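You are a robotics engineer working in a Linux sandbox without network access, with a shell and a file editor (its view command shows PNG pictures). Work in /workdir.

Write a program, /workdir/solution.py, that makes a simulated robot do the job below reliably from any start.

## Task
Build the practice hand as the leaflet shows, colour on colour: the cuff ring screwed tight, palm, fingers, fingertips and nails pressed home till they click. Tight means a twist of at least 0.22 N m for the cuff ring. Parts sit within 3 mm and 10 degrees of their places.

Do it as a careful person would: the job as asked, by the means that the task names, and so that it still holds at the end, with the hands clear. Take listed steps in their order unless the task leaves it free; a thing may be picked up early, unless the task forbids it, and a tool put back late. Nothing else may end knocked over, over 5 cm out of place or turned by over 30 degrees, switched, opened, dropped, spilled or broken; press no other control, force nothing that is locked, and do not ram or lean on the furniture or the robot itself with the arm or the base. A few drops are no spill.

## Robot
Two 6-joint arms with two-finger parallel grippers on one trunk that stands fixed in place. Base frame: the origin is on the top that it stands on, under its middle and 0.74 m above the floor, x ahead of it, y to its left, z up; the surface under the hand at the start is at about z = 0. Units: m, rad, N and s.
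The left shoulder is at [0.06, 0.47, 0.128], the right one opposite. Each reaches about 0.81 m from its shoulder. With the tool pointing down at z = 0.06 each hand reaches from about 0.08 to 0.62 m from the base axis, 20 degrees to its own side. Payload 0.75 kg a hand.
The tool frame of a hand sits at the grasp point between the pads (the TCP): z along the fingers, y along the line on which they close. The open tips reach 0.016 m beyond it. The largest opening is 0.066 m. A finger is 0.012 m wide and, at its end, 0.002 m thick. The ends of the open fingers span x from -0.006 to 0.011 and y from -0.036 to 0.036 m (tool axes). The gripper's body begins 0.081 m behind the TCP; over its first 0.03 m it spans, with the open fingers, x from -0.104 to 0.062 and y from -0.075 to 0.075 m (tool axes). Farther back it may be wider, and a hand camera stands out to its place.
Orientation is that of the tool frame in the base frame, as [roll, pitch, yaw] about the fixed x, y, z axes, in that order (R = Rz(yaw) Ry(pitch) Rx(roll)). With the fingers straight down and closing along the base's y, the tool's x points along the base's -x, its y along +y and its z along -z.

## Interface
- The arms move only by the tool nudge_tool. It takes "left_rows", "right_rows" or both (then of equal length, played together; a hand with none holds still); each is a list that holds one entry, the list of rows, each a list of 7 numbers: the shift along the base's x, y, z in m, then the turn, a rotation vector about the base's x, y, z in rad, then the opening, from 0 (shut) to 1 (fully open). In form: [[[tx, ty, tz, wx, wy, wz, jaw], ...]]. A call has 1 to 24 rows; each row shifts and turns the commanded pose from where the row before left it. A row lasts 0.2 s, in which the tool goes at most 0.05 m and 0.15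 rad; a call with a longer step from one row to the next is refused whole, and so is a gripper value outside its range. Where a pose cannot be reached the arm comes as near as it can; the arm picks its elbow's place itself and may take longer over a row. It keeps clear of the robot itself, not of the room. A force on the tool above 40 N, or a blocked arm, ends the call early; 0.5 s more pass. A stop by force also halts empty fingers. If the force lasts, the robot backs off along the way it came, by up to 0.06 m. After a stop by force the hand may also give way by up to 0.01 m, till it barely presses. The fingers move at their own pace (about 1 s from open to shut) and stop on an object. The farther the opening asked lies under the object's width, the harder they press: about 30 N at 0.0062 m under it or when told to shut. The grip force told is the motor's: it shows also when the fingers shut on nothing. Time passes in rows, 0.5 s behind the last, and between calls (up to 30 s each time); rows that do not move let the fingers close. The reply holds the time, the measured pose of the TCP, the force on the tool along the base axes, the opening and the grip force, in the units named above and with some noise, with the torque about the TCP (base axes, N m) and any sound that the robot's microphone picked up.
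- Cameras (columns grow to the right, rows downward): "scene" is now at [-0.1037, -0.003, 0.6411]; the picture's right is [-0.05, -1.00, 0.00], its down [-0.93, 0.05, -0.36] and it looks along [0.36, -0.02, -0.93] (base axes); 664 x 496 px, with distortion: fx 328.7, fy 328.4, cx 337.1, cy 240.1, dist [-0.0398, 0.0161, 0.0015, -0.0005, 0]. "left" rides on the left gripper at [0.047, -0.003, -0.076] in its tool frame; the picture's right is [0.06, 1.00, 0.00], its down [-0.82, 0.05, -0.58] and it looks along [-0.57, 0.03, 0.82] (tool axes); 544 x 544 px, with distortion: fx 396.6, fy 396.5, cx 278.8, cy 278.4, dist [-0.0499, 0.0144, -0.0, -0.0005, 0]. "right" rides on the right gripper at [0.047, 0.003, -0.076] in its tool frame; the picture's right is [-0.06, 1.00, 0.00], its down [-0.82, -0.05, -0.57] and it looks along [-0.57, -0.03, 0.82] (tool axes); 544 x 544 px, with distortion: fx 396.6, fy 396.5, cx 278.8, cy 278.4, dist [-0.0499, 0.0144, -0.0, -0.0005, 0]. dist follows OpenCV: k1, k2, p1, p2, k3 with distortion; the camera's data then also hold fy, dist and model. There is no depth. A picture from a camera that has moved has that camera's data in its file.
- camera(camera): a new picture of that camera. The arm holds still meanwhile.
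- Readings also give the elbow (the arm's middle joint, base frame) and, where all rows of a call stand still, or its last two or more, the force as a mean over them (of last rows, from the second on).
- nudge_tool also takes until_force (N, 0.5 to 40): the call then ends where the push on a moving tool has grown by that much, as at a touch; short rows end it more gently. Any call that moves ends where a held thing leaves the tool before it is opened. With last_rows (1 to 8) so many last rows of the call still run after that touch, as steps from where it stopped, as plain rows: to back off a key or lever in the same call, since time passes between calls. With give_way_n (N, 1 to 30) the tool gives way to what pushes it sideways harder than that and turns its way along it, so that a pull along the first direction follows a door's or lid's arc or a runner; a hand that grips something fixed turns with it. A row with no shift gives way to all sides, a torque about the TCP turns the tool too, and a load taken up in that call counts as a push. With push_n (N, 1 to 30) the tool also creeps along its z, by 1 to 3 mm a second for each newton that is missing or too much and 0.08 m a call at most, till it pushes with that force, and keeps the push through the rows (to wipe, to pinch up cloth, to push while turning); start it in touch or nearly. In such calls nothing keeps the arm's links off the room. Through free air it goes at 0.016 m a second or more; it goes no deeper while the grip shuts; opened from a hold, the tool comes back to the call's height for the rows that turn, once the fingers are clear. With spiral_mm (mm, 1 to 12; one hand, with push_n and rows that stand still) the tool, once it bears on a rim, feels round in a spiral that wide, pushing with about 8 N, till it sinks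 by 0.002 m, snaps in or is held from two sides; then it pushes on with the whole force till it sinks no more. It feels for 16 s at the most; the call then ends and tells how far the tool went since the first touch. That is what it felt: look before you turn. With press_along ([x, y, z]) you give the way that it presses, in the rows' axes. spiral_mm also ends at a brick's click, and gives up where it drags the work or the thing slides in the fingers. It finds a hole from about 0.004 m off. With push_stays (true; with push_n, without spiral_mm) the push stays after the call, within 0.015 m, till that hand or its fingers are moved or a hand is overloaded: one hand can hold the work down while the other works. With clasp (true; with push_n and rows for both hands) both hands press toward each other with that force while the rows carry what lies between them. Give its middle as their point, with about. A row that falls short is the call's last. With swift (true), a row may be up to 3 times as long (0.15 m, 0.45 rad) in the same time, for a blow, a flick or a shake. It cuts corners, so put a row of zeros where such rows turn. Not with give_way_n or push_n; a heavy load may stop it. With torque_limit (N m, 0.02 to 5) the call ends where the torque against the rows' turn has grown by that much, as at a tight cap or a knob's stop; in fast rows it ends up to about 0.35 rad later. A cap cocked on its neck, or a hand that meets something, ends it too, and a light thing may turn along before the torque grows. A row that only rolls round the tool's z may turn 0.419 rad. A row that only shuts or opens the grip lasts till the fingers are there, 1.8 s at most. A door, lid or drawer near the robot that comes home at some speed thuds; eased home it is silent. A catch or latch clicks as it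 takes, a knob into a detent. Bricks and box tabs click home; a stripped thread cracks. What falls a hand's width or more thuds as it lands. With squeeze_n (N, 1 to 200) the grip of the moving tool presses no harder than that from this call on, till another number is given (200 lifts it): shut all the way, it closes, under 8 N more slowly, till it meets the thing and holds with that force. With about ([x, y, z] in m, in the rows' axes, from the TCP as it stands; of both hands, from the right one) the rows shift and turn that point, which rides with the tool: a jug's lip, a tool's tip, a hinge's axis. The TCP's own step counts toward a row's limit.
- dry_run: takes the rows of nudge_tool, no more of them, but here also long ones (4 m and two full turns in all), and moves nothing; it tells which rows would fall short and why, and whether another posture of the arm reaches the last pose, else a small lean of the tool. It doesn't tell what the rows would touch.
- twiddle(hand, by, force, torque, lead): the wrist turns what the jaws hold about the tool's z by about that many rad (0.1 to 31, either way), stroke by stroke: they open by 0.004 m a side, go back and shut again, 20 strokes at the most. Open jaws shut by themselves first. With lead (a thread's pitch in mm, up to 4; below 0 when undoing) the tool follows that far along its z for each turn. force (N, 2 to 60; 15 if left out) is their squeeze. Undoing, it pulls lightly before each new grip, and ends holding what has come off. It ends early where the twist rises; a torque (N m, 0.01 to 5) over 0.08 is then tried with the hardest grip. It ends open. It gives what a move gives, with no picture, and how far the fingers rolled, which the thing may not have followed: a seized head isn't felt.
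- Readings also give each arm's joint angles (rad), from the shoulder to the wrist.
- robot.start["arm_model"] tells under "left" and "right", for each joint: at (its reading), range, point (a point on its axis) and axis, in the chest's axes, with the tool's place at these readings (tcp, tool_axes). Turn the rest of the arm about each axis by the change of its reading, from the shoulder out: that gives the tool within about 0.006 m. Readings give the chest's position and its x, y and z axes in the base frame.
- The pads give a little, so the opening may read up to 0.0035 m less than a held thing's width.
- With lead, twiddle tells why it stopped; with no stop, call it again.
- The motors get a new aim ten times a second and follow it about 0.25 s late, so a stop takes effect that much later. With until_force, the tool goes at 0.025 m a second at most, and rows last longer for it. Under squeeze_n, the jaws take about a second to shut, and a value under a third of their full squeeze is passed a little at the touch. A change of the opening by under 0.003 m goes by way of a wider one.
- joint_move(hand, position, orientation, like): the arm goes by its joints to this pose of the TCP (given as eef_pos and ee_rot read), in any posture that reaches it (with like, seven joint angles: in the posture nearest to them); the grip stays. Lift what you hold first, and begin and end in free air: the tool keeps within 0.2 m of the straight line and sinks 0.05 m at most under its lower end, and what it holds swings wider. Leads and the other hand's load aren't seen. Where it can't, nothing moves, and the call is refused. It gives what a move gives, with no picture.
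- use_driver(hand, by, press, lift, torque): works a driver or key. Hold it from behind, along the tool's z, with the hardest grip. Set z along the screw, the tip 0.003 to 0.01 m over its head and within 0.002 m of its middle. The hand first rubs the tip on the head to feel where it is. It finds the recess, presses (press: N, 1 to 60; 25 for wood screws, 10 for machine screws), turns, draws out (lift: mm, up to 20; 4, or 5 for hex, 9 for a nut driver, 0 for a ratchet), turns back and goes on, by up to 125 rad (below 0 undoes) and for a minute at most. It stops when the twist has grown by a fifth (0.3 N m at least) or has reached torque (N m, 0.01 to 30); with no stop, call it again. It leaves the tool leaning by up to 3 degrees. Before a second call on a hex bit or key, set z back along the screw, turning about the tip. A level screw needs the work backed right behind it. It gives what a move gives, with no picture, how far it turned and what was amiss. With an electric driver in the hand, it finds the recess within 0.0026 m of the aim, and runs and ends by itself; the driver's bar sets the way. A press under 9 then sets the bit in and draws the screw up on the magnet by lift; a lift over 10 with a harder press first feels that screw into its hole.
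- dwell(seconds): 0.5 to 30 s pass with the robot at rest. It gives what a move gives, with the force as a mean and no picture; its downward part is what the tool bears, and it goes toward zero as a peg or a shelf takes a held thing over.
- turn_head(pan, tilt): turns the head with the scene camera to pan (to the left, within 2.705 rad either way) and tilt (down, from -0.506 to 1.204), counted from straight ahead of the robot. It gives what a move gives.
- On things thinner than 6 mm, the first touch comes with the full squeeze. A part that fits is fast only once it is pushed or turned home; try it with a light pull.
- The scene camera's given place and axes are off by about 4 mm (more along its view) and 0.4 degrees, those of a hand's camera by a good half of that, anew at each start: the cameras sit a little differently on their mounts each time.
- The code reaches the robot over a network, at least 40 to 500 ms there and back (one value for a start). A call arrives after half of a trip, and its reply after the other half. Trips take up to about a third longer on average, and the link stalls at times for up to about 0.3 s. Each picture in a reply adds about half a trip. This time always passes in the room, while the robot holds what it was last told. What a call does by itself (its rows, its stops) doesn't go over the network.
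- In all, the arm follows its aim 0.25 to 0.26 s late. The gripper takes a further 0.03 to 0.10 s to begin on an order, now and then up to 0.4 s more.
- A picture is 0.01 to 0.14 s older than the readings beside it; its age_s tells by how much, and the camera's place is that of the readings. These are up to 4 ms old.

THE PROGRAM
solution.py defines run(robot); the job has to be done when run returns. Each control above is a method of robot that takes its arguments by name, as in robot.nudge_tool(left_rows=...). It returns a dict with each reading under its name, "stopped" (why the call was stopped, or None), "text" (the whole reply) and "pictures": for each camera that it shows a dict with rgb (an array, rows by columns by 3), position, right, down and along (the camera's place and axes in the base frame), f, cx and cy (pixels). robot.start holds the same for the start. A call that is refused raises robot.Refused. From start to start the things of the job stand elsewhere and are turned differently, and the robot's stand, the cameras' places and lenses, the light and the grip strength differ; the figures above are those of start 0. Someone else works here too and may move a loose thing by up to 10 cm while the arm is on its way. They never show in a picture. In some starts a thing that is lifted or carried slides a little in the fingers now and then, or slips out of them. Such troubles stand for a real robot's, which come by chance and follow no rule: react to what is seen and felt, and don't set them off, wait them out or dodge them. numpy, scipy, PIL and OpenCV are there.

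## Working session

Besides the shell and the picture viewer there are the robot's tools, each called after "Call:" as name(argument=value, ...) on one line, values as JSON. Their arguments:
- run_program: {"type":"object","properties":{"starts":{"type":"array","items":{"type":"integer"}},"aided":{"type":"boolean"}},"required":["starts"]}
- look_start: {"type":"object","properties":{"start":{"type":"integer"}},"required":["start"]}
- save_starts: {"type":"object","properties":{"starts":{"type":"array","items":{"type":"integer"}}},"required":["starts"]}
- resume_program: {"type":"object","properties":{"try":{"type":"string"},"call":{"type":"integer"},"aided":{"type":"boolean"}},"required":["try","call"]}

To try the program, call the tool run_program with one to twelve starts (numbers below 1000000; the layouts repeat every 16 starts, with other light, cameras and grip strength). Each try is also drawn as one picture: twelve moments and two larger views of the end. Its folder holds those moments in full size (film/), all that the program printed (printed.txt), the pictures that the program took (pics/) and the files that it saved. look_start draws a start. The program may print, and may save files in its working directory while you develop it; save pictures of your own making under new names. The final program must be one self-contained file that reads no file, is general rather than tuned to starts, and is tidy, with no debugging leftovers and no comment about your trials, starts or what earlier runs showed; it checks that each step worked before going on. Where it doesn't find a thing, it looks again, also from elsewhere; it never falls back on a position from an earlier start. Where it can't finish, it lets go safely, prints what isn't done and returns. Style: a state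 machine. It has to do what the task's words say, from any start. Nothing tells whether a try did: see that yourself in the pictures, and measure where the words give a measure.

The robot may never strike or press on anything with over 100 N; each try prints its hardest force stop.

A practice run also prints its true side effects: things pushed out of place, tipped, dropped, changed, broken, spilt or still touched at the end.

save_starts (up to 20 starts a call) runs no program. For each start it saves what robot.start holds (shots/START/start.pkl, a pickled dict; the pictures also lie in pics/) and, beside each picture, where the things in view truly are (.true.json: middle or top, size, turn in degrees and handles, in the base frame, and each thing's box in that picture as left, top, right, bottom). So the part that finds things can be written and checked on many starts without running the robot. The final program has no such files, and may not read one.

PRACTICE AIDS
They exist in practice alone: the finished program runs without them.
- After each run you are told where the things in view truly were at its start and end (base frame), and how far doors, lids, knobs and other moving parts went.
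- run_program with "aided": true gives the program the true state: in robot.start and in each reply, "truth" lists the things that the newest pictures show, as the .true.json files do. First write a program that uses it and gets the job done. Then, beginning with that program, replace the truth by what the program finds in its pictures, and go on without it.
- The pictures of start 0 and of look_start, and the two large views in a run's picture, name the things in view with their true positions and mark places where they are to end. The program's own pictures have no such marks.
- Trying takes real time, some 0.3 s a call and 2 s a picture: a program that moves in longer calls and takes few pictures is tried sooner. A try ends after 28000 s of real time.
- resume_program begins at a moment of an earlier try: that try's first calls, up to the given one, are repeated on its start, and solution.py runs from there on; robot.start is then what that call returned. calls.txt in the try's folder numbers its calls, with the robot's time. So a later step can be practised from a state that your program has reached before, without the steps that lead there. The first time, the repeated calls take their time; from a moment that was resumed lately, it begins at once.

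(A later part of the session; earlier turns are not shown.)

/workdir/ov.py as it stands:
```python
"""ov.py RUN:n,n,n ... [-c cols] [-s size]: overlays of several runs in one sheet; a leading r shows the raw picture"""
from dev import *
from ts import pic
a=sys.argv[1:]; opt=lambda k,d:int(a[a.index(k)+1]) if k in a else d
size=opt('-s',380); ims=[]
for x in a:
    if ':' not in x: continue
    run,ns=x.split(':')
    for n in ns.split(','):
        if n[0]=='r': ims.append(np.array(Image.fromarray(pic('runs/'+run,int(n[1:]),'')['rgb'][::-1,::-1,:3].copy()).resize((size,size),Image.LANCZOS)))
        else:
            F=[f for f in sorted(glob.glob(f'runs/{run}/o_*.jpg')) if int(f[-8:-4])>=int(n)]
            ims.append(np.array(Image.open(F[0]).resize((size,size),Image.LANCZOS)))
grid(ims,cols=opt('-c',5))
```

```bash
cd /workdir && python3 lg.py 050_start1060 | awk '/the purple tip/ && !f {f=1} f' | cut -c1-200 | head -130
```

```text
#410 APPROACH the purple tip l 1.4 L24 b0
    lift True in hand [-0.3,-0.2,-1.6,-0.5,-0.4,-0.9] w14.3
    lower 436 off [0.7,-0.3,1,-0.3,-0.3,0.1] F [2,-9,3] w14.3
  look 442 l FAIL |purple tip m0.42 n244
  look 442 l FAIL |purple tip m0.41 n241
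the purple tip: the purple tip is not where it was
#442 RECOVER the purple tip
    run missing [] bad [('base',[-4.6,-0.1,-6.3],0,0),('blue tip',[-7.8,0.3,0.3],0,-1),('wrist',[-5.6,0,-6.2],0,0),('palm',[-5.8,-1.6,-5],0,0)]
#447 APPROACH the blue tip l 7.9 L-60 b190
    lift True in hand [0.2,-1.1,-0.7,0.9,0.5,1.8] w15.3
  SLID 463 blue tip [-2.7,0.9,1.3,0.7,-4.7,-2]
  look 463 l FAIL |blue tip m0.64 n231
  look 463 l FAIL |blue tip m0.62 n234
  look 463 l FAIL |blue tip m0.63 n232
  look 463 l FAIL |blue tip m0.63 n231
  look 465 l FAIL |blue tip m0.40 n236
the blue tip: the blue tip is not where it was
#465 RECOVER the blue tip
    draw_out 467 off [-0.2,1,19.5,-0.3,0.1,0] F [1,-1,0] w15.3
    lower 473 off [3.3,0.4,-1,0.1,0.1,-0.1] F [0,0,3] w15.3
  look 478 l FAIL |blue tip m0.31 n206
  look 478 l FAIL |blue tip m0.33 n204
the blue tip: the blue tip is not where it was
#478 RECOVER the blue tip
  look 485 l FAIL |blue tip m0.38 n155
  RESPIN 485 blue tip [  1.09  -0.63   0.05  -0.76 -25.27   1.47]
  look 485 l FAIL |blue tip m0.28 n171
  look 487 l FAIL |blue tip m0.32 n243
  RESPIN 487 blue tip [  1.51   0.77  -1.21 -48.24  -4.14  18.72]
  look 487 l FAIL |blue tip m0.37 n186
  look 490 l FAIL |blue tip m0.22 n140
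  RESPIN 490 blue tip [  1.22   1.16   0.05  47.29 -31.02  -9.84]
  look 490 l FAIL |blue tip m0.31 n134
    run missing [] bad [('base',[-4.2,0,-6.2],0,0),('wrist',[-5.2,0.1,-6.2],0,0),('palm',[-5.4,-1.4,-4.9],0,0)]
#495 APPROACH the green tip l 1.1 L24 b0
    lift True in hand [-1,-0.1,-1.3,-0.3,-0.6,-0.9] w16.3
    lower 516 off [0.2,0.2,1.3,-0.2,-0.1,-0.2] F [2,-9,4] w16.3
    let_go TRUE green tip [0,1,1,0] tilt 0
#522 APPROACH the yellow tip l 1.1 L12 b0
    lift True in hand [0.5,0,-0.5,-0.5,-0.6,-0.5] w16
  look 539 l FAIL |yellow tip m0.37 n246
the yellow tip: the yellow tip is not where it was
#539 RECOVER the yellow tip
    draw_out 541 off [-3.8,-2.3,61.3,-0.3,0.1,-0.2] F [-1,8,-5] w16
    lower 546 off [2.1,-0.5,-0.9,-0.1,-0.4,0] F [0,0,8] w16
    let_go TRUE yellow tip [137,88,-198,-31] tilt 0
#551 APPROACH the red tip l 1.2 L12 b340
    lift True in hand [0.3,-0.1,0.1,-0.3,0.8,-0.9] w19
    lower 573 off [-0.3,-0.2,0.5,-0.1,-0.2,0.1] F [0,1,5] w19
    let_go TRUE red tip [-1,1,1,0] tilt 0
#578 APPROACH the yellow tip r 1.6 L0 b180
    lift True in hand [0.7,0.2,-3.2,-0.1,-0.5,-0.5] w16
    lower 602 off [-0.1,0.3,1.6,0.4,0.2,0] F [2,8,5] w16
    let_go TRUE yellow tip [-1,1,1,0] tilt 0
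#608 APPROACH the blue tip r 21 L90 b290 ->(0.13,-0.17)
  RESPIN 611 blue tip [ -0.05   0.    -0.22  87.13 -12.24  -0.56]
#611 APPROACH the blue tip l 21.6 L90 b10 ->(0.11,0.19)
    lift True in hand [0.1,-0.1,-2.3,0.8,1.8,0] w15.6
    lower 632 off [0.9,-0.2,0.2,0.1,-0.2,0.2] F [-2,4,18] w15.3
    let_go TRUE blue tip [-208,114,-202,-159] tilt 90
#637 APPROACH the blue tip l 10.8 L60 b10 ->(0.35,0.00)
  RESPIN 640 blue tip [ -0.06  -0.04  -0.17  -3.6  -19.28   1.  ]
#640 APPROACH the blue tip l 10 L60 b350 ->(0.35,0.00)
    lift True in hand [0,-0.1,-1.4,-0.1,0.3,-0.1] w15.3
the blue tip: the left arm finds no free way
#652 RECOVER the blue tip
the blue tip: the left arm finds no free way
#653 RECOVER the blue tip
    run missing [] bad [('base',[-4.5,0,-6.2],0,0),('wrist',[-5.5,0.1,-6.2],0,0),('palm',[-5.8,-1.5,-4.9],0,0)]
#673 APPROACH the blue tip l 14.2 L60 b10 ->(0.35,0.00)
    lift True in hand [0.3,-0.1,-1.2,0.2,-0.6,0.2] w15.3
the blue tip: the left arm finds no free way
#686 RECOVER the blue tip
the blue tip: the left arm finds no free way
#687 RECOVER the blue tip
    run missing [] bad [('base',[-4.6,0,-6.2],0,0),('wrist',[-5.6,0.1,-6.2],0,0),('palm',[-5.8,-1.5,-4.9],0,0)]
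#705 APPROACH the blue tip l 17.6 L60 b10 ->(0.35,0.00)
    lift True in hand [0.1,-0.1,-0.7,0.8,-1.1,0.6] w15.3
the blue tip: the left arm finds no free way
#718 RECOVER the blue tip
the blue tip: the left arm finds no free way
#719 RECOVER the blue tip
    run missing [] bad [('base',[-4.6,0,-6.2],0,0),('wrist',[-5.6,0.1,-6.2],0,0),('palm',[-5.8,-1.5,-4.9],0,0)]
#737 APPROACH the blue tip l 20.8 L-90 b190 ->(0.35,0.10)
    lift True in hand [0.5,-0.2,-0.4,1.8,0.1,0.6] w15.3
    lower 755 off [0.1,0.8,0.5,-0.1,-0.1,0.1] F [0,2,11] w15.3
    let_go TRUE blue tip [46,155,-202,-158] tilt 90
#760 APPROACH the blue tip r 10 L60 b10 ->(0.12,-0.24)
  RESPIN 764 blue tip [ -0.06  -0.03  -0.08  -3.45 -21.45   0.71]
#764 APPROACH the blue tip r 9.3 L60 b350 ->(0.12,-0.24)
    lift True in hand [1.3,0,-0.7,0.5,-0.4,0.6] w15.3
the blue tip: the right arm finds no free way
#776 RECOVER the blue tip
the blue tip: the right arm finds no free way
#777 RECOVER the blue tip
#787 FINISH the blue tip
Not done: blue tip,red nail,yellow nail,green nail,blue nail,purple nail
```

```bash
cd /workdir && python3 lg.py 050_start1059 | awk '/nail/ && /^#/ && !f {f=1} f' | cut -c1-200 | head -150
```

```text
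#603 APPROACH the yellow nail r 0.6 L24 b180
    lift True in hand [0.4,0.8,0,-0.4,-0.4,2.6] w2.6
    lower 628 off [-0.4,1.3,4.5,0.6,0.7,-0.1] F [3,8,5] w2.6
    let_go TRUE yellow nail [1,0,0,2] tilt 4
#637 APPROACH the purple nail r 0.3 L16 b180
    lift True in hand [0.4,1.1,-0.9,-2.1,-0.1,0.8] w2.2
    lower 661 off [-0.6,1,4.5,0.2,0.5,-0.1] F [2,6,6] w2.2
    let_go no truth
#671 APPROACH the blue nail r 0.3 L16 b180
    lift True in hand [-1.2,1.1,-1.8,-1.3,0.2,3.9] w2.9
   [691 nudge_tool] heard: thud stopped in row 1 (right hand): the held thing left the tool; RESET
the blue nail: the right arm was stopped: stopped in row 1 (right hand): the held thing left the tool
#691 RECOVER the blue nail
    run missing [] bad [('base',[-5.6,1.2,-6.3],1,0),('blue finger',[-5.1,1.4,-4.6],0,0),('red finger',[-5.5,1,-4.8],0,0),('green finger',[-5.7,1.3,-4.1],0,0),('yellow fi
#718 APPROACH the green nail r 0.3 L24 b180
   [728 nudge_tool] stopped in row 2 (right hand): the held thing left the tool; RESET
the green nail: the right arm was stopped: stopped in row 2 (right hand): the held thing left the tool
#728 RECOVER the green nail
    run missing [] bad [('base',[-5.4,1.3,-6.3],1,0),('blue finger',[-5,1.5,-4.7],0,0),('red finger',[-5.3,1.2,-4.8],0,0),('green finger',[-5.6,1.4,-4.1],0,0),('yellow fi
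#741 APPROACH the green nail r 2.8 L24 b180
    lift True in hand [-0.7,1.5,-0.5,-2.1,-0.5,3.3] w3
    lower 766 off [-0.4,0.2,5.4,0.5,0.8,0.2] F [4,8,6] w2.6
    draw_out 770 off [2.1,-1,12.4,0.6,0.7,0.3] F [-3,-7,-4] w2.7
    lower 778 off [-1.2,0.8,6.2,0.2,0.8,0.1] F [4,8,5] w2.6
    let_go TRUE green nail [-1,0,-1,0] tilt 3
#787 APPROACH the blue nail l 20.4 L-107 b85 ->(0.14,-0.04)
#792 RAKE the blue nail
    touch_ground [0.8,2.2,1.9,0.8,-0.2,0.2] low 4
    run missing [] bad [('base',[-5.1,0.8,-6.3],1,0),('wrist',[-5.3,1.3,-6.2],1,0),('palm',[-5.6,0.5,-4.9],0,0),('red nail',[10.2,9.8,-14.8],-1,-8)]
#834 APPROACH the blue nail l 21.5 L113 b352 ->(0.11,0.11)
#838 RAKE the blue nail
    touch_ground [-0.3,0.4,3.5,0.2,0,0] low -0.1
    run missing [] bad [('base',[-5.1,0.8,-6.3],1,0),('red finger',[-5.1,0.6,-4.8],0,0),('wrist',[-5.4,1.3,-6.2],1,0),('palm',[-5.7,0.6,-4.9],0,0),('red nail',[10.2,9.8,-
#876 APPROACH the blue nail l 20.8 L-107 b97 ->(0.14,-0.04)
#880 RAKE the blue nail
    touch_ground [0.2,2.6,2.5,0.8,-0.2,0.1] low 3.7
    run missing [] bad [('base',[-5,0.5,-6.3],1,0),('wrist',[-5.2,0.9,-6.2],1,0),('palm',[-5.5,0.3,-4.9],0,0),('red nail',[10.2,9.8,-14.8],-1,-8)]
#920 APPROACH the blue nail l 10.4 L-90 b90 ->(0.01,-0.00)
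    touch_ground [0.3,-0.1,1.8,0.1,-0.2,0] low 0.4
    lift True in hand [-0.3,-0.2,-1.9,-0.8,1.3,0.8] w12.6
#935 HAND_OVER the blue nail
  look 943 r FAIL |blue nail m0.22 n149
  look 945 r FAIL |blue nail m0.26 n160
    lower 969 off [0.7,0.5,6.5,0.3,0.4,-0.1] F [-1,-1,7] w1.9
    let_go TRUE blue nail [-1,1,-1,0] tilt 1
the red nail: no hand can bring it to its place
#976 RECOVER the red nail
  look 983 r FAIL |nail board m0.10 n356
  look 986 r FAIL |nail board m0.04 n334
  look 988 r FAIL |nail board m0.23 n366
  look 1051 r FAIL |red nail m0.02 n84
  look 1055 l FAIL |red nail m0.03 n98
  look 1057 l FAIL |red nail m0.02 n71
    run missing ['red nail'] bad [('base',[-4.4,0.4,-6.2],2,0),('wrist',[-4.6,0.8,-6.2],2,0)]
  look 1242 r FAIL |red nail m0.05 n88
  look 1246 l FAIL |red nail m0.06 n146
  look 1248 l FAIL |red nail m0.02 n71
    run missing ['red nail'] bad [('base',[-4.4,0.4,-6.2],2,0),('wrist',[-4.6,0.8,-6.2],2,0)]
```

```bash
cd /workdir && python3 ov.py 050_start1060:436,442,459,461,463,465,478,485,487,490,539,640 -c 4 -s 400; ls runs/050_start1060/o_04[3-9]* | tr '\n' ' '
```

```text
runs/050_start1060/o_0442.jpg runs/050_start1060/o_0451.jpg runs/050_start1060/o_0453.jpg runs/050_start1060/o_0461.jpg runs/050_start1060/o_0463.jpg runs/050_start1060/o_0465.jpg runs/050_start1060/o_0470.jpg runs/050_start1060/o_0478.jpg runs/050_start1060/o_0485.jpg runs/050_start1060/o_0487.jpg runs/050_start1060/o_0490.jpg runs/050_start1060/o_0493.jpg runs/050_start1060/o_0499.jpg 
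```

View /workdir/v/m.png

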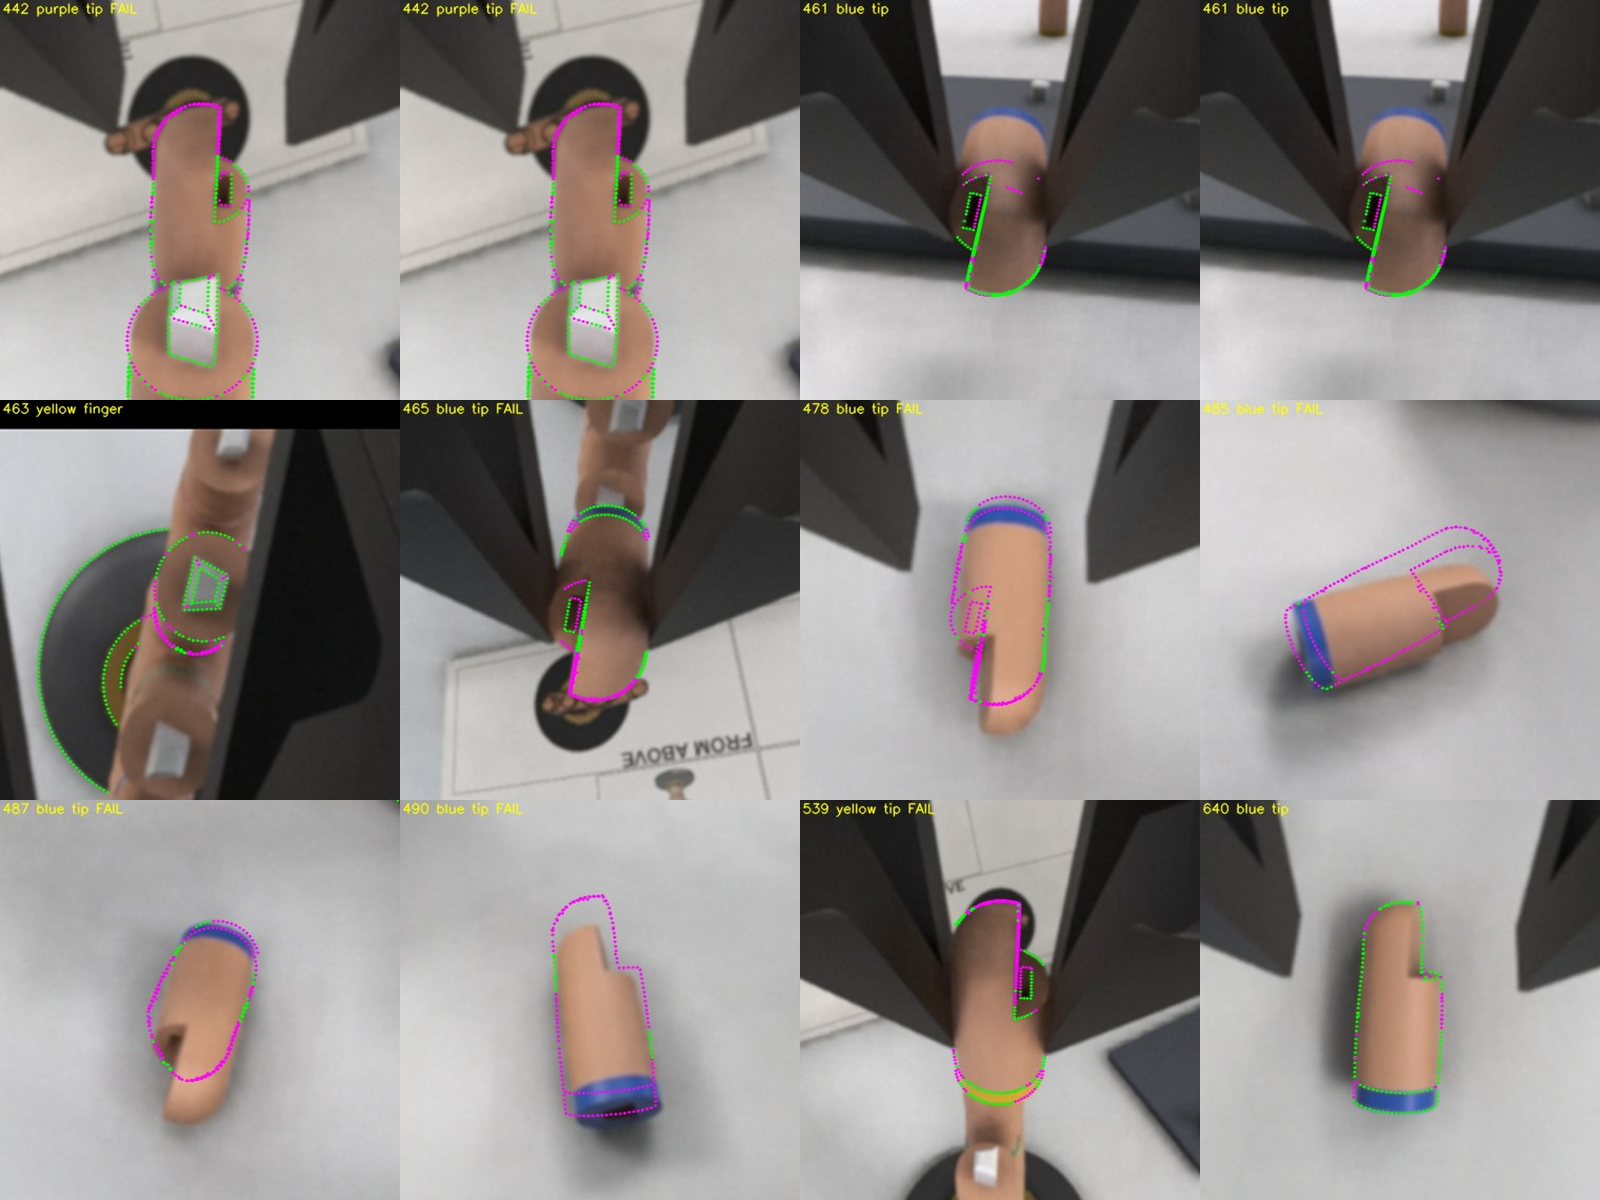

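View /workdir/runs/050_start1059/film.png

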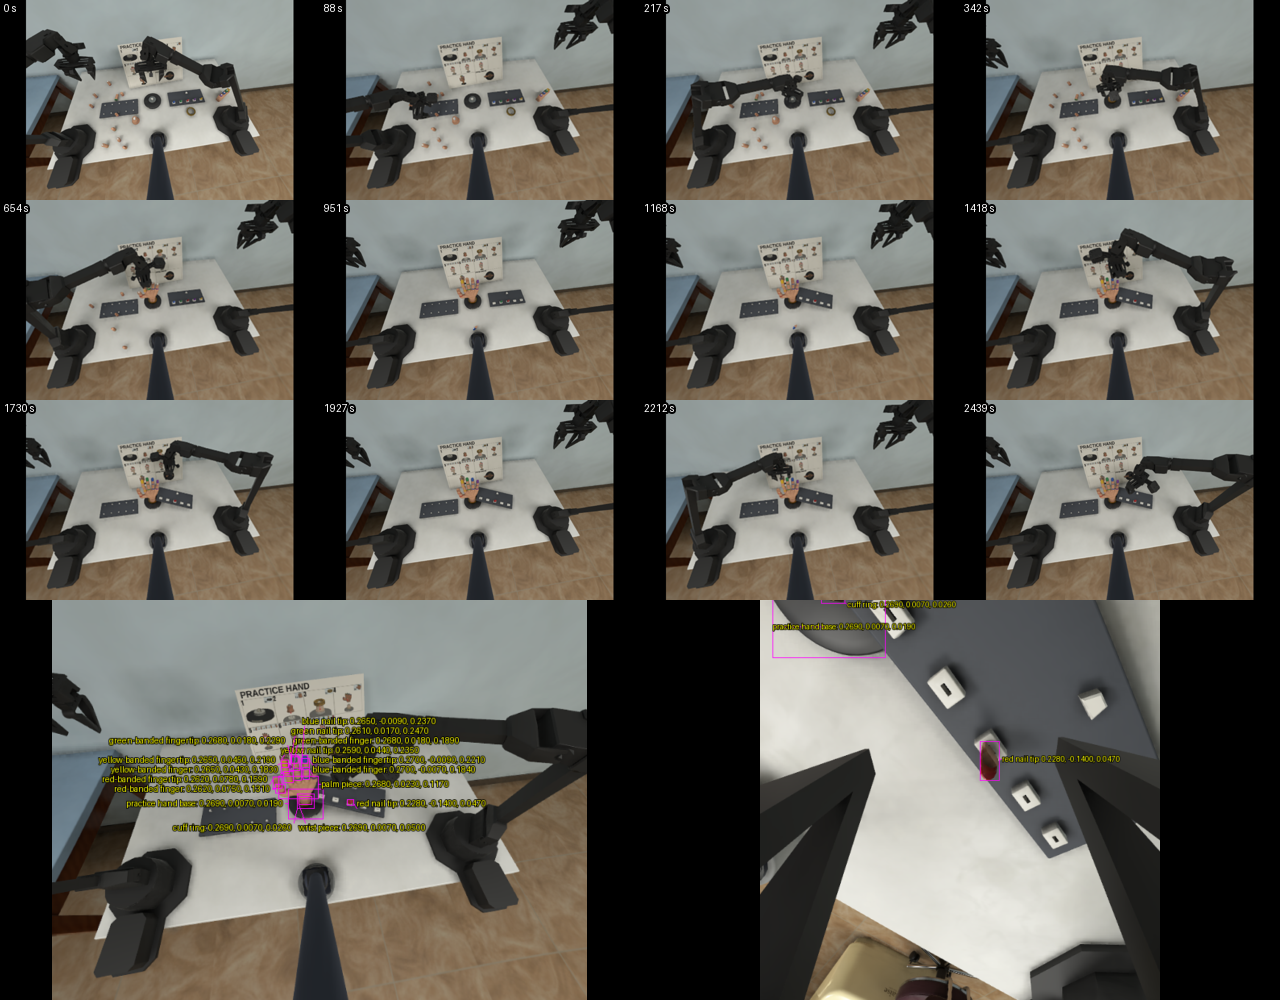

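```bash
cd /workdir && python3 lg.py 050_start1059 560 640 -v | cut -c1-220 | head -90
```

```text
   [561 nudge_tool] heard: snap
    lower 561 off [0.1,0,0.8,0.1,-0.2,0.1] F [3,-4,5] w16
    press 561 off [0.1,0,0.8,0.1,-0.2,0.1] F [3,-4,5] w16
#561 LET_GO the yellow tip
  look 566 l ok |yellow tip m0.63 n218 d[0,-0.2,-0.1,0,-0.2,1.5]
    let_go TRUE yellow tip [-1,0,1,-1] tilt 0
#566 CHOOSE the yellow tip
#566 APPROACH the red tip l 0.9 L24 b0
  look 570 l ok |red tip m0.68 n279 d[-0.2,-1.2,0.8,-0.2,0,-0.6]
  look 570 l ok |red tip m0.68 n267 d[0,-0.1,0.1,-0.1,0,-0.1]
#570 GRASP the red tip
  look 572 l ok |red tip m0.67 n309 d[-0.2,-0.2,0.5,-0.1,0,-0.1]
    settle 575 [-0.3,-0.5,-0.2]
    grip 576 w18.6 f33
  look 579 l ok |red tip m0.78 n254 d[0,0.4,-0.3,0.6,0.4,1.5]
    lift True in hand [-0.7,0.1,-0.7,-1,-0.6,-1.3] w18.6
#579 CARRY the red tip l 0.9 L24 b0
  look 582 l ok |red tip m0.67 n167 d[-0.1,0.2,0.2,-0.3,0.5,0.5]
  look 582 l ok |red tip m0.68 n168 d[0,0,0,-0.1,0.1,0] |red finger m0.71 n171 d[0.5,0.9,-0.1,0.1,0.1,0]
#582 PUT the red tip
  look 584 l ok |red tip m0.68 n172 d[0,0,0,0.2,-0.3,-0.6]
  look 584 l ok |red tip m0.67 n171 d[0,0,0,0,-0.1,-0.2] |red finger m0.67 n142 d[0.2,-0.3,-0.1,0,0.1,0.2]
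    settle 587 [0.1,0.3,-0.4]
    lower 589 off [1.5,0.9,7.5,0.2,-0.7,0.2] F [1,2,10] w18.6
    draw_out 592 off [0,1,15.7,0.2,-0.2,0.2] F [1,-1,-4] w18.6
  look 594 l ok |red tip m0.62 n164 d[-0.1,0.7,0.2,2.6,0.6,0.6]
  look 594 l ok |red tip m0.65 n165 d[0,0,-0.1,0.6,0.2,0.1] |red finger m0.67 n164 d[-0.1,0.2,0.3,0,0,0]
    settle 596 [0.6,-0.1,0.7]
   [598 nudge_tool] heard: snap
    lower 598 off [0.3,0.7,1,0,-0.1,0.3] F [0,2,6] w18.6
    press 598 off [0.3,0.7,1,0,-0.1,0.3] F [0,2,6] w18.6
#598 LET_GO the red tip
  look 603 l ok |red tip m0.58 n262 d[0.2,-0.1,-0.1,0.2,0.2,0.3]
    let_go TRUE red tip [-1,0,1,-2] tilt 0
#603 CHOOSE the red tip
#603 SHIFT_BOARD the red tip
#603 CHOOSE the nail board
#603 APPROACH the yellow nail r 0.6 L24 b180
  look 607 r ok |yellow nail m0.60 n137 d[-0.4,2.8,1.2,0,-0.4,-0.7]
  look 607 r ok |yellow nail m0.62 n135 d[0,0,0.1,0,-0.1,-0.2]
#607 GRASP the yellow nail
  look 609 r ok |yellow nail m0.65 n151 d[0.8,-0.2,0.5,0,-0.2,0]
    settle 612 [0.4,-0.1,0.1]
    grip 613 w2.6 f33
  look 616 r ok |yellow nail m0.75 n120 d[-0.7,0.4,0,0.5,1.2,-2.1]
    lift True in hand [0.4,0.8,0,-0.4,-0.4,2.6] w2.6
#616 CARRY the yellow nail r 0.6 L24 b180
  look 618 r ok |yellow nail m0.75 n125 d[0,0,-0.2,-0.2,0.1,-0.2]
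  look 618 r ok |yellow nail m0.76 n123 d[0,0.2,-0.2,-0.1,0.1,-0.1] |yellow tip m0.77 n193 d[0.2,2.2,-0.6,0,-0.1,-0.2]
#618 PUT the yellow nail
  look 620 r ok |yellow nail m0.71 n113 d[0,0.1,-0.2,-0.1,0,0]
  look 620 r ok |yellow nail m0.73 n114 d[0,0.1,-0.1,-0.1,0,0] |yellow tip m0.77 n143 d[0.4,-0.1,0.4,0,-0.1,0]
    settle 626 [0.1,-0.6,0.2]
    lower 628 off [-0.4,1.3,4.5,0.6,0.7,-0.1] F [3,8,5] w2.6
    push 629 off [0.3,0.9,4,0.7,0.6,-0.1] F [2,6,6] w2.6 lag [0,0.3,0.2,0,0.7,-0.3]
    push 630 off [0.9,0.9,3.5,0.7,0.4,-0.1] F [2,6,6] w2.6 lag [0,0.6,0.4,-0.3,0.7,-0.3]
    press 630 off [0.9,0.9,3.5,0.7,0.4,-0.1] F [2,6,6] w2.6
    push 631 off [1.2,0.9,1.8,0.7,0.3,-0.1] F [3,8,10] w2.6 lag [0,1,0.2,-0.7,1.3,-0.3]
   [632 nudge_tool] heard: snap
    push 632 off [3.9,0.6,-0.3,1.1,-0.7,0.1] F [-2,-1,4] w2.6 lag [-0.2,1.2,0.4,-0.3,0.8,-0.3]
    press 632 off [3.9,0.6,-0.3,1.1,-0.7,0.1] F [-2,-1,4] w2.6
#632 LET_GO the yellow nail
  look 637 r ok |yellow nail m0.47 n142 d[0.2,0,-0.5,0,-0.2,1.2]
    let_go TRUE yellow nail [1,0,0,2] tilt 4
#637 CHOOSE the yellow nail
#637 APPROACH the purple nail r 0.3 L16 b180
  look 640 r ok |purple nail m0.52 n130 d[-1.2,0.5,-0.2,0,0,-0.7]
  look 640 r ok |purple nail m0.53 n131 d[0,-0.2,0.2,-0.1,-0.1,0]
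#640 GRASP the purple nail
```

```bash
cd /workdir && grep -n "def draw_board" -A48 src/k_work.py; grep -n "def board_shift" -A50 src/g_plan.py
```

```text
120:    def draw_board(self):
121-        """Slides a board a little by its peg."""
122-        world, arm, board = self.world, self.arm, self.thing
123-        self.shut_jaws()
124-        start, way = arm.T, (self.goal - board.place)[:3, 3] * (1, 1, 0)
125-        arm.go(shifted(start, way - 0.001 * UP), 0.005, pace=0.1, free=False)
126-        world.put(board.name, shifted(board.T, (arm.T - start)[:3, 3] * (1, 1, 0)), STANDING / 2)
127-        withdraw(world, arm)
128-        find_again(world, arm, [board], STANDING / 3)
129-
130-    def lift(self):
131-        """False if the part turns out to be held otherwise than planned."""
132-        arm, start = self.arm, self.arm.T
133-        for height in (0.008, 0.03):
134-            arm.go(shifted(start, height * UP), pace=0.3, free=height > 0.01)
135-        if not self.see_held(arm.picture()) and self.move.hold.width < 2 * THIN:
136-            raise Lost(self.thing)
137-        return norm(gap(inv(self.thing.T), self.move.hold.pose)[3:]) < 10 * DEG
138-
139-    def see_held(self, view):
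140-        """Measures how the part sits in the jaws, where it may have slid. False if the jaws hide it."""
141-        world, thing = self.world, self.thing
142-        if self.arm.width < EMPTY:
143-            raise Lost(thing)
144-        if self.knocked and self.nail:
145-            thing.T, self.knocked = pivoted_pose(world, view, thing), False
146-        slid = slid_pose(world, view, thing)
147-        if slid is None:
148-            world.belief.loosen(thing, about_pads(thing.T, CREPT))
149-        else:
150-            world.put(thing.name, slid, about_pads(slid, 1.5 * GRIPPED), self.arm)
151-        shows = world.look(view, [thing], alone=True)
152-        if not shows and not self.nail:
153-            raise Lost(thing)
154-        return shows
155-
156-    def hand_over(self, offer):
157-        """The other hand takes a nail by its flat sides, out of the jaws that have it by its edges."""
158-        world, giver, taker = self.world, self.arm, self.move.on
159-        hold = Hold(inv(self.move.goal), THIN, gape(THIN))
160-        take_turn(world, giver)
161-        travel(world, giver, giver.joints_at(offer))
162-        self.see_held(giver.picture())
163-        taker.sync()
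164-        travel(world, taker, taker.joints_at(self.thing.place @ back_off(hold.pose, 0.1)), hold.gape / OPENING)
165-        if not any(self.pluck(taker, hold, deeper * MM) for deeper in (0, 2.5, 4.5)):
166-            raise Trouble("the other hand does not get hold of it")
167-        self.move, giver.held = self.move._replace(arm=taker, hold=hold), None
168-        self.take_over()
315:    def board_shift(self):
316-        """If a nail stands so close to an arm's foot that the jaws hardly fit: the move that draws its board clear."""
317-        world, board = self.world, self.world["nail board"]
318-        nails, feet = [t for t in world.riders(board) if t.kind == "nail"], Obstacles(furniture(world)[4:])
319-        places = np.array([[nail.place[:3, 3] for nail in nails]])
320-        if not nails or feet.room(places, 0)[0] > 0.028:
321-            return NO_MOVE
322-        turns = np.arange(8) * 45 * DEG
323-        ways = 0.024 * rot_z(turns) @ board.place[:3, 0]
324-        outline = carry(board.place, np.stack(np.meshgrid(*[np.linspace(-0.5, 0.5, 15)] * 2, 0.5), -1).reshape(-1, 3)
325-                        * DIM["board"] * MM)
326-        others = Obstacles(furniture(world)[1:4] + world.strangers + [
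327-            b for t in world.things.values() if board not in t.chain() for b in blocks_of(t.shape, t.place)])
328-        merit = feet.room(places + ways[:, None], 0, 0.036) - 0.006 * np.abs(np.sin(turns))
329-        merit[others.room(outline + ways[:, None], 0) < 0.004] = -1
330-        if merit.max() < feet.room(places, 0)[0] + 0.004:
331-            return NO_MOVE
332-        costs = self.taking(board)
333-        a, k = np.unravel_index(costs.argmin(), costs.shape)
334-        goal = shifted(board.place, ways[merit.argmax()])
335-        return Move(costs[a, k], world.arms[a], holds_of(board.name)[k], None, goal, False)
336-
337-    def move(self, thing, taking, direct=True):
338-        """The next thing to do with a part: which arm holds it how, and whether it must be set down first."""
339-        world, holds, price = self.world, holds_of(thing.name), relay_cost(thing.name)
340-        seating, alike = self.any_spin(thing.name, self.seating(thing))
341-        onward, relay = seating, np.full(seating.shape + (1, 1), np.inf)
342-        if not direct or (taking + seating).min() > price + taking.min() + seating.min():
343-            spots, turns = self.stances(thing)
344-            standing = self.standing(thing, spots, turns) if spots else relay
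345-            for _ in range(2):
346-                relay = price + standing + np.minimum((standing + (holds.cost + onward)[..., None, None]).min((0, 1)), 100)
347-                onward = np.minimum(seating, relay.min((2, 3)))
348-        if not direct:
349-            onward, seating = relay.min((2, 3)), seating + np.inf
350-        passed_to, taken = np.isinf(holds.poor_view) & (direct and thing.kind == "nail"), (holds.cost + onward)[::-1]
351-        onward = np.where(passed_to, HANDOVER + taken.min(1)[:, None], onward)
352-        a, k = np.unravel_index((taking + onward).argmin(), taking.shape)
353-        cost, arm = taking[a, k] + onward[a, k], world.arms[a]
354-        if cost > 20 and tilt_of(thing.place) > 1:
355-            rake = self.raking(thing, onward) if thing.kind == "nail" and thing.on is None else NO_MOVE
356-            detour = min(self.dragging(thing, taking, onward), rake, key=lambda move: move.cost)
357-            if detour.cost < cost:
358-                return detour
359-        if passed_to[k]:
360-            return Move(cost, arm, holds[k], world.arms[1 - a], inv(holds.poses[taken[a].argmin()]), False)
361-        if onward[a, k] == seating[a, k]:
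362-            parent, T = seat_of(thing.name)
363-            return Move(cost, arm, holds[k], world[parent], T @ holds.poses[alike[a, k]] @ inv(holds.poses[k]), True)
364-        spot, turn = np.unravel_index(relay[a, k].argmin(), relay.shape[2:])
365-        T = spots[spot] @ pose(turn=rot_z(BEARINGS[turn]))
```

```bash
cd /workdir && python3 lg.py 050_start1059 718 1000 -v | cut -c1-200 | grep -v "^  recognise" | head -170; ls runs/050_start1059/film
```

```text
#718 CHOOSE the blue nail
#718 APPROACH the green nail r 0.3 L24 b180
  look 721 r ok |green nail m0.60 n140 d[-1.2,-1.3,-0.1,0,-0.1,0.2]
  look 721 r ok |green nail m0.61 n143 d[0,0,0,0,0,-0.1]
#721 GRASP the green nail
  look 723 r ok |green nail m0.64 n154 d[0.3,0.2,0.2,0.1,-0.1,0.3]
    settle 726 [0.6,-0.5,-0.1]
    grip 727 w2.9 f33
   [728 nudge_tool] stopped in row 2 (right hand): the held thing left the tool; RESET
the green nail: the right arm was stopped: stopped in row 2 (right hand): the held thing left the tool
#728 RECOVER the green nail
    grip 729 w0 f25
    grip 730 w0 f24
#733 SURVEY the green nail
  look 738 r ok |green nail m0.56 n84 d[-3.7,-2.9,0.2,0,-1.1,-0.4]
    run missing [] bad [('base',[-5.4,1.3,-6.3],1,0),('blue finger',[-5,1.5,-4.7],0,0),('red finger',[-5.3,1.2,-4.8],0,0),('green finger',[-5.6,1.4,-4.1],0,0),('yellow fi
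#741 CHOOSE the green nail
#741 APPROACH the green nail r 2.8 L24 b180
  look 744 r ok |green nail m0.67 n110 d[2.3,1,-0.3,0.4,0.3,-7.8]
  look 744 r ok |green nail m0.68 n112 d[0,0,0,0,0,-0.5]
#744 GRASP the green nail
  look 746 r ok |green nail m0.61 n156 d[0.6,-0.3,-0.3,-0.1,-0.1,-0.2]
    settle 750 [0.1,-0.1,-0.2]
    grip 751 w3 f33
  look 754 r ok |green nail m0.78 n109 d[-1.3,0.6,0.3,1,2.8,-1.6]
    lift True in hand [-0.7,1.5,-0.5,-2.1,-0.5,3.3] w3
#754 CARRY the green nail r 2.8 L24 b180
  look 756 r ok |green nail m0.63 n104 d[-0.2,-0.1,0.1,0,0.2,-0.2]
  look 756 r ok |green nail m0.63 n100 d[0,0,0.1,0,0,0] |green tip m0.76 n172 d[-0.5,-0.9,0.8,0,0,0.2]
#756 PUT the green nail
  look 758 r ok |green nail m0.66 n99 d[0.1,-0.9,-0.1,-0.7,0,-0.1]
  look 758 r ok |green nail m0.69 n99 d[0,-0.2,0.2,0,0,0] |green tip m0.71 n168 d[0.2,0.7,0.3,0,0,0]
    settle 764 [-0.6,0.3,0.9]
    lower 766 off [-0.4,0.2,5.4,0.5,0.8,0.2] F [4,8,6] w2.6
    push 767 off [0.2,0.3,5.8,0.5,0.7,0.2] F [1,3,4] w2.6 lag [0,0.2,0.7,-0.7,0.3,0.6]
    push 768 off [1.2,0.5,5.8,0.6,0.5,0.2] F [2,7,9] w2.6 lag [0,0.5,0.9,-0.9,0.4,0.5]
    press 768 off [1.2,0.5,5.8,0.6,0.5,0.2] F [2,7,9] w2.6
    draw_out 770 off [2.1,-1,12.4,0.6,0.7,0.3] F [-3,-7,-4] w2.7
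  look 772 r ok |green nail m0.70 n99 d[-0.1,-0.2,0.1,-0.2,0.2,-0.2]
  look 772 r ok |green nail m0.71 n100 d[0,-0.2,0.2,-0.3,0.1,-0.1] |green tip m0.72 n153 d[0.3,0.2,0.4,0,0,0]
    settle 776 [-0.3,-0.1,0.4]
    lower 778 off [-1.2,0.8,6.2,0.2,0.8,0.1] F [4,8,5] w2.6
    push 779 off [-0.8,0.6,5.1,0.2,0.8,0] F [3,8,7] w2.6 lag [0.2,0.1,0.7,-1,0.5,0.3]
    push 780 off [0.4,0,3.8,0.5,0.2,0.2] F [-1,1,3] w2.6 lag [0,0.4,0.8,-0.9,0.4,0.4]
    press 780 off [0.4,0,3.8,0.5,0.2,0.2] F [-1,1,3] w2.6
    push 781 off [0.9,-0.1,3.4,0.6,0,0.3] F [2,5,9] w2.7 lag [-0.1,0.7,0.9,-1.2,0.7,0.4]
   [782 nudge_tool] heard: snap
    push 782 off [2.1,-0.1,1.2,1.1,-0.7,0.4] F [0,5,7] w2.7 lag [-0.4,1,0.9,-0.8,0.8,0.3]
    press 782 off [2.1,-0.1,1.2,1.1,-0.7,0.4] F [0,5,7] w2.7
#782 LET_GO the green nail
  look 787 r ok |green nail m0.52 n146 d[-0.2,0.1,0.2,0,0,-0.9]
    let_go TRUE green nail [-1,0,-1,0] tilt 3
#787 CHOOSE the green nail
#787 APPROACH the blue nail l 20.4 L-107 b85 ->(0.14,-0.04)
  look 792 l ok |blue nail m0.79 n82 d[-0.7,-0.7,0.2,-0.9,-0.8,-0.2]
  look 792 l ok |blue nail m0.76 n88 d[0,0,0.2,-0.4,-0.3,0]
#792 RAKE the blue nail
  look 794 l ok |blue nail m0.76 n107 d[-0.3,0.2,0.1,-0.6,-0.3,-0.1]
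    grip 797 w0 f25
    settle 798 [0.4,0.2,-0.8]
    touch_ground [0.8,2.2,1.9,0.8,-0.2,0.2] low 4
#804 SURVEY the blue nail
  look 830 r ok |blue nail m0.69 n84 d[0,0,0,-0.4,-0.2,0.3]
    run missing [] bad [('base',[-5.1,0.8,-6.3],1,0),('wrist',[-5.3,1.3,-6.2],1,0),('palm',[-5.6,0.5,-4.9],0,0),('red nail',[10.2,9.8,-14.8],-1,-8)]
#834 CHOOSE the blue nail
#834 APPROACH the blue nail l 21.5 L113 b352 ->(0.11,0.11)
  look 838 l ok |blue nail m0.69 n89 d[-0.2,-1.1,0,2.6,1.5,-2.5]
  look 838 l ok |blue nail m0.71 n90 d[0,-0.1,0.1,0.1,-0.1,0]
#838 RAKE the blue nail
  look 840 l ok |blue nail m0.63 n110 d[0.3,-0.1,0,0,0.1,-0.1]
    grip 843 w0 f26
    settle 843 [0.1,-0.6,0]
    touch_ground [-0.3,0.4,3.5,0.2,0,0] low -0.1
#849 SURVEY the blue nail
  look 874 r ok |blue nail m0.67 n74 d[0,0,0.1,0.2,-0.7,0.1]
    run missing [] bad [('base',[-5.1,0.8,-6.3],1,0),('red finger',[-5.1,0.6,-4.8],0,0),('wrist',[-5.4,1.3,-6.2],1,0),('palm',[-5.7,0.6,-4.9],0,0),('red nail',[10.2,9.8,-
#876 CHOOSE the blue nail
#876 APPROACH the blue nail l 20.8 L-107 b97 ->(0.14,-0.04)
  look 880 l ok |blue nail m0.79 n89 d[-0.3,0,0.3,-0.8,-0.5,0.1]
  look 880 l ok |blue nail m0.81 n85 d[0,0,0.2,-0.7,-0.2,-0.1]
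#880 RAKE the blue nail
  look 882 l ok |blue nail m0.80 n107 d[-0.1,0.1,0,-0.3,-0.6,0]
    grip 885 w0 f26
    settle 887 [0.7,0.2,-1.1]
    touch_ground [0.2,2.6,2.5,0.8,-0.2,0.1] low 3.7
#893 SURVEY the blue nail
  look 918 r ok |blue nail m0.74 n78 d[-0.1,0,0.3,0,0.7,0.1]
    run missing [] bad [('base',[-5,0.5,-6.3],1,0),('wrist',[-5.2,0.9,-6.2],1,0),('palm',[-5.5,0.3,-4.9],0,0),('red nail',[10.2,9.8,-14.8],-1,-8)]
#920 CHOOSE the blue nail
#920 APPROACH the blue nail l 10.4 L-90 b90 ->(0.01,-0.00)
  look 924 l ok |blue nail m0.73 n98 d[0.6,-0.5,-0.9,1.3,0.3,1.3]
  look 924 l ok |blue nail m0.72 n96 d[0,-0.1,-0.2,0.3,-0.1,0.1]
#924 GRASP the blue nail
  look 926 l ok |blue nail m0.66 n116 d[0.3,0,-0.9,0.9,0.2,0]
    settle 929 [-0.5,0.3,0.2]
    touch_ground [0.3,-0.1,1.8,0.1,-0.2,0] low 0.4
    grip 932 w12.6 f33
  look 935 l ok |blue nail m0.68 n100 d[-0.1,-0.2,0,1.3,-0.2,-1.3]
    lift True in hand [-0.3,-0.2,-1.9,-0.8,1.3,0.8] w12.6
#935 HAND_OVER the blue nail
  look 938 l ok |blue nail m0.67 n99 d[0,0,0,-0.2,0.2,-0.1]
  look 943 r FAIL |blue nail m0.22 n149 d[0,0,0,0,0,0]
  look 945 r FAIL |blue nail m0.26 n160 d[0,0,0,0,0,0]
    settle 948 [0.1,-0.2,0]
    grip 949 w2.1 f34
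  look 954 r ok |blue nail m0.77 n93 d[1.3,0,-1.2,-3,1.1,-3]
#954 CARRY the blue nail r 0.2 L16 b180
  look 958 r ok |blue nail m0.80 n85 d[0,0.1,-0.1,0.1,-0.2,0.1]
  look 958 r ok |blue nail m0.82 n82 d[0,0,0,-0.1,-0.1,0] |blue tip m0.68 n188 d[-0.8,0.4,0.1,0,0,0.2]
#959 PUT the blue nail
  look 961 r ok |blue nail m0.69 n86 d[0,0.1,0,0.3,0,-0.1]
  look 961 r ok |blue nail m0.66 n86 d[0,0.1,0,0.2,0,-0.1] |blue tip m0.66 n173 d[-0.1,0.4,-0.6,0,0,0]
    settle 966 [0.1,-0.2,0.6]
    lower 969 off [0.7,0.5,6.5,0.3,0.4,-0.1] F [-1,-1,7] w1.9
    push 970 off [1,0.4,5,0.3,0.3,-0.1] F [0,0,7] w1.9 lag [0.3,1.4,0.7,-0.1,0.1,-0.5]
   [971 nudge_tool] heard: snap
    push 971 off [1.5,0.3,2.2,0.2,0,-0.1] F [-1,-3,8] w1.9 lag [0.3,1.6,0.5,-0.3,0.3,-0.4]
    press 971 off [1.5,0.3,2.2,0.2,0,-0.1] F [-1,-3,8] w1.9
    press 971 off [1.5,0.3,2.2,0.2,0,-0.1] F [-1,-3,8] w1.9
#971 LET_GO the blue nail
  look 976 r ok |blue nail m0.56 n141 d[0.1,0,0.1,-0.1,0.2,0.6]
    let_go TRUE blue nail [-1,1,-1,0] tilt 1
#976 CHOOSE the blue nail
the red nail: no hand can bring it to its place
#976 RECOVER the red nail
#979 SURVEY the red nail
  look 983 r FAIL |nail board m0.10 n356 d[0,0,0,0,0,0]
  look 986 r FAIL |nail board m0.04 n334 d[0,0,0,0,0,0]
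  look 988 r FAIL |nail board m0.23 n366 d[0,0,0,0,0,0]
00_0s.png
01_88s.png
02_217s.png
03_342s.png
04_654s.png
05_951s.png
06_1168s.png
07_1418s.png
08_1730s.png
09_1927s.png
10_2212s.png
11_2439s.png
```

```bash
cd /workdir && sed -n 1,120p src/k_work.py
```

```text
# ---------------------------------------------------------------- handling the parts

PUSH = 2.5              # N, one step of pressing
PUSHES = dict(wrist=1, ring=1, palm=8, finger=6, tip=6, nail=9)     # the most steps that a part gets
EMPTY = 0.0005          # the most that jaws shut on nothing read
REST = 1.5              # N, left on a clicked part so that the hand does not pull it off again
FEELERS = (0, 0, 0, 1.3, -1.3, 2.5, -2.5)      # mm off the aim along the line of sight, try by try
NAIL_FEELERS = ((0, 0.4), (0, 1.2), (0, -0.4), (1.3, 0.4), (-1.3, 0.4), (0, 2.1), (0, -1.2), (0, 0.4))  # in the slot's frame
BEARING = 6.0           # N with which the jaws' ends feel for the table
RING_REST = 0.004       # how much higher the ring lies before it is screwed
UNSCREWED = np.array([0.0007, 0.0007, 0.001, 1.2 * DEG, 1.2 * DEG, 1 * DEG])
PITCH = 0.002
WIND_UP = 4.5 * DEG     # how far the wrist winds up before the base follows
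TIGHT = 0.36            # N m over what the turning hand's own friction reads
HOLD_DOWN = 12.0        # N on the ring, so that the base does not turn along


class Lost(Trouble):
    """A thing does not show where it should."""

    def __init__(self, thing):
        super().__init__(f"the {thing.name} is not where it was")
        self.thing = thing


def find_again(world, arm, things, spread):
    """A look at the things, the first of which may have been shifted meanwhile.
    A nail seen edge-on hardly shows; then what it stands in has to do."""
    view, first = arm.picture(), things[0]
    for share in (0.4, 1.5):
        world.belief.loosen(first.chain()[-1], spread * share)
        if world.look(view, things) or first.kind == "nail" and first.on and world.look(view, [first.on]):
            return view
    raise Lost(first)


class Handling:
    """One arm takes one part to its goal."""

    def __init__(self, world, thing, move):
        self.world, self.thing, self.move, self.aborted = world, thing, move, False
        self.nail, self.clicks_before, self.knocked = thing.kind == "nail", world.ears.clicks, False
        self.prick_ears()

    @property
    def arm(self):
        return self.move.arm

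    # taking

    def grasp_pose(self):
        return self.thing.place @ self.move.hold.pose

    def approach(self):
        """Brings the open jaws before the part. False if it is turned otherwise than thought."""
        world, arm, thing = self.world, self.arm, self.thing
        take_turn(world, arm)
        arm.sync()
        travel(world, arm, arm.joints_at(back_off(self.grasp_pose(), 0.055)), self.move.hold.gape / OPENING)
        before, spread = thing.place, resting_spread(thing.chain()[-1].T)
        recheck(world, find_again(world, arm, [thing], spread), thing, spread)
        return norm(gap(thing.place, before) * np.repeat((1 / 0.015, 1 / (12 * DEG)), 3)) < 1

    def close_in(self):
        """A last look, then the hand goes to the part; to rake it, with shut jaws."""
        arm, thing = self.arm, self.thing
        arm.go(back_off(self.grasp_pose(), 0.025))
        find_again(self.world, arm, [thing], resting_spread(thing.chain()[-1].T) / 4)
        for distance in (0.012, 0.004):
            arm.go(back_off(self.grasp_pose(), distance), pace=0.4, jaw=arm.jaw * (self.move.hold.width > 0))

    def grasp(self):
        self.shut_jaws()
        self.take_over()

    def shut_jaws(self):
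        arm, thing = self.arm, self.thing
        self.close_in()
        if not arm.settle(self.grasp_pose(), PADS, 0.001, 4):
            raise Lost(thing)
        if self.nail and thing.on is None:
            self.touch_ground()
            arm.relax(BEARING / 2)
        arm.grip(0)
        if not max(self.move.hold.width - 0.006, EMPTY) < arm.width < self.move.hold.width + 0.004:
            raise Lost(thing)

    def take_over(self):
        """From now on the part rides in the jaws, which have centred it."""
        arm, thing = self.arm, self.thing
        T = inv(arm.T) @ thing.place
        T = shifted(T, (0, -(T @ self.move.hold.pose)[1, 3], 0))
        self.world.put(thing.name, T, about_pads(T, PINCHED if self.nail else GRIPPED), arm)
        arm.held = thing

    def touch_ground(self):
        """A nail lies so flat that the jaws' ends must come down till they bear."""
        arm, T, depth = self.arm, self.grasp_pose(), self.arm.sinking(BEARING)
        for _ in range(int(0.012 / depth) + 2):
            height = arm.T[2, 3]
            arm.go(shifted(T, (height - T[2, 3] - depth) * UP), pace=0.1, free=False)
            if height - arm.T[2, 3] < 0.3 * depth:
                break

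    def rake(self):
        """Draws the nail along under the shut jaws. How it lies afterwards has to be found out."""
        arm = self.arm
        self.close_in()
        arm.grip(0)
        arm.settle(shifted(self.grasp_pose(), 0.003 * UP), PADS, 0.001, 3)
        self.touch_ground()
        start, way = arm.T, (self.goal - self.thing.place)[:3, 3] * (1, 1, 0)
        self.world.forget(self.thing)
        arm.follow([arm.joints_at(shifted(start, t * way - arm.sinking(BEARING) * UP))
                    for t in np.linspace(0, 1 + 0.006 / norm(way), 16)], free=False)
        arm.relax()
        for distance in (0.01, 0.04):
            arm.go(back_off(shifted(start, way), distance), pace=0.4)

    def draw_board(self):
```

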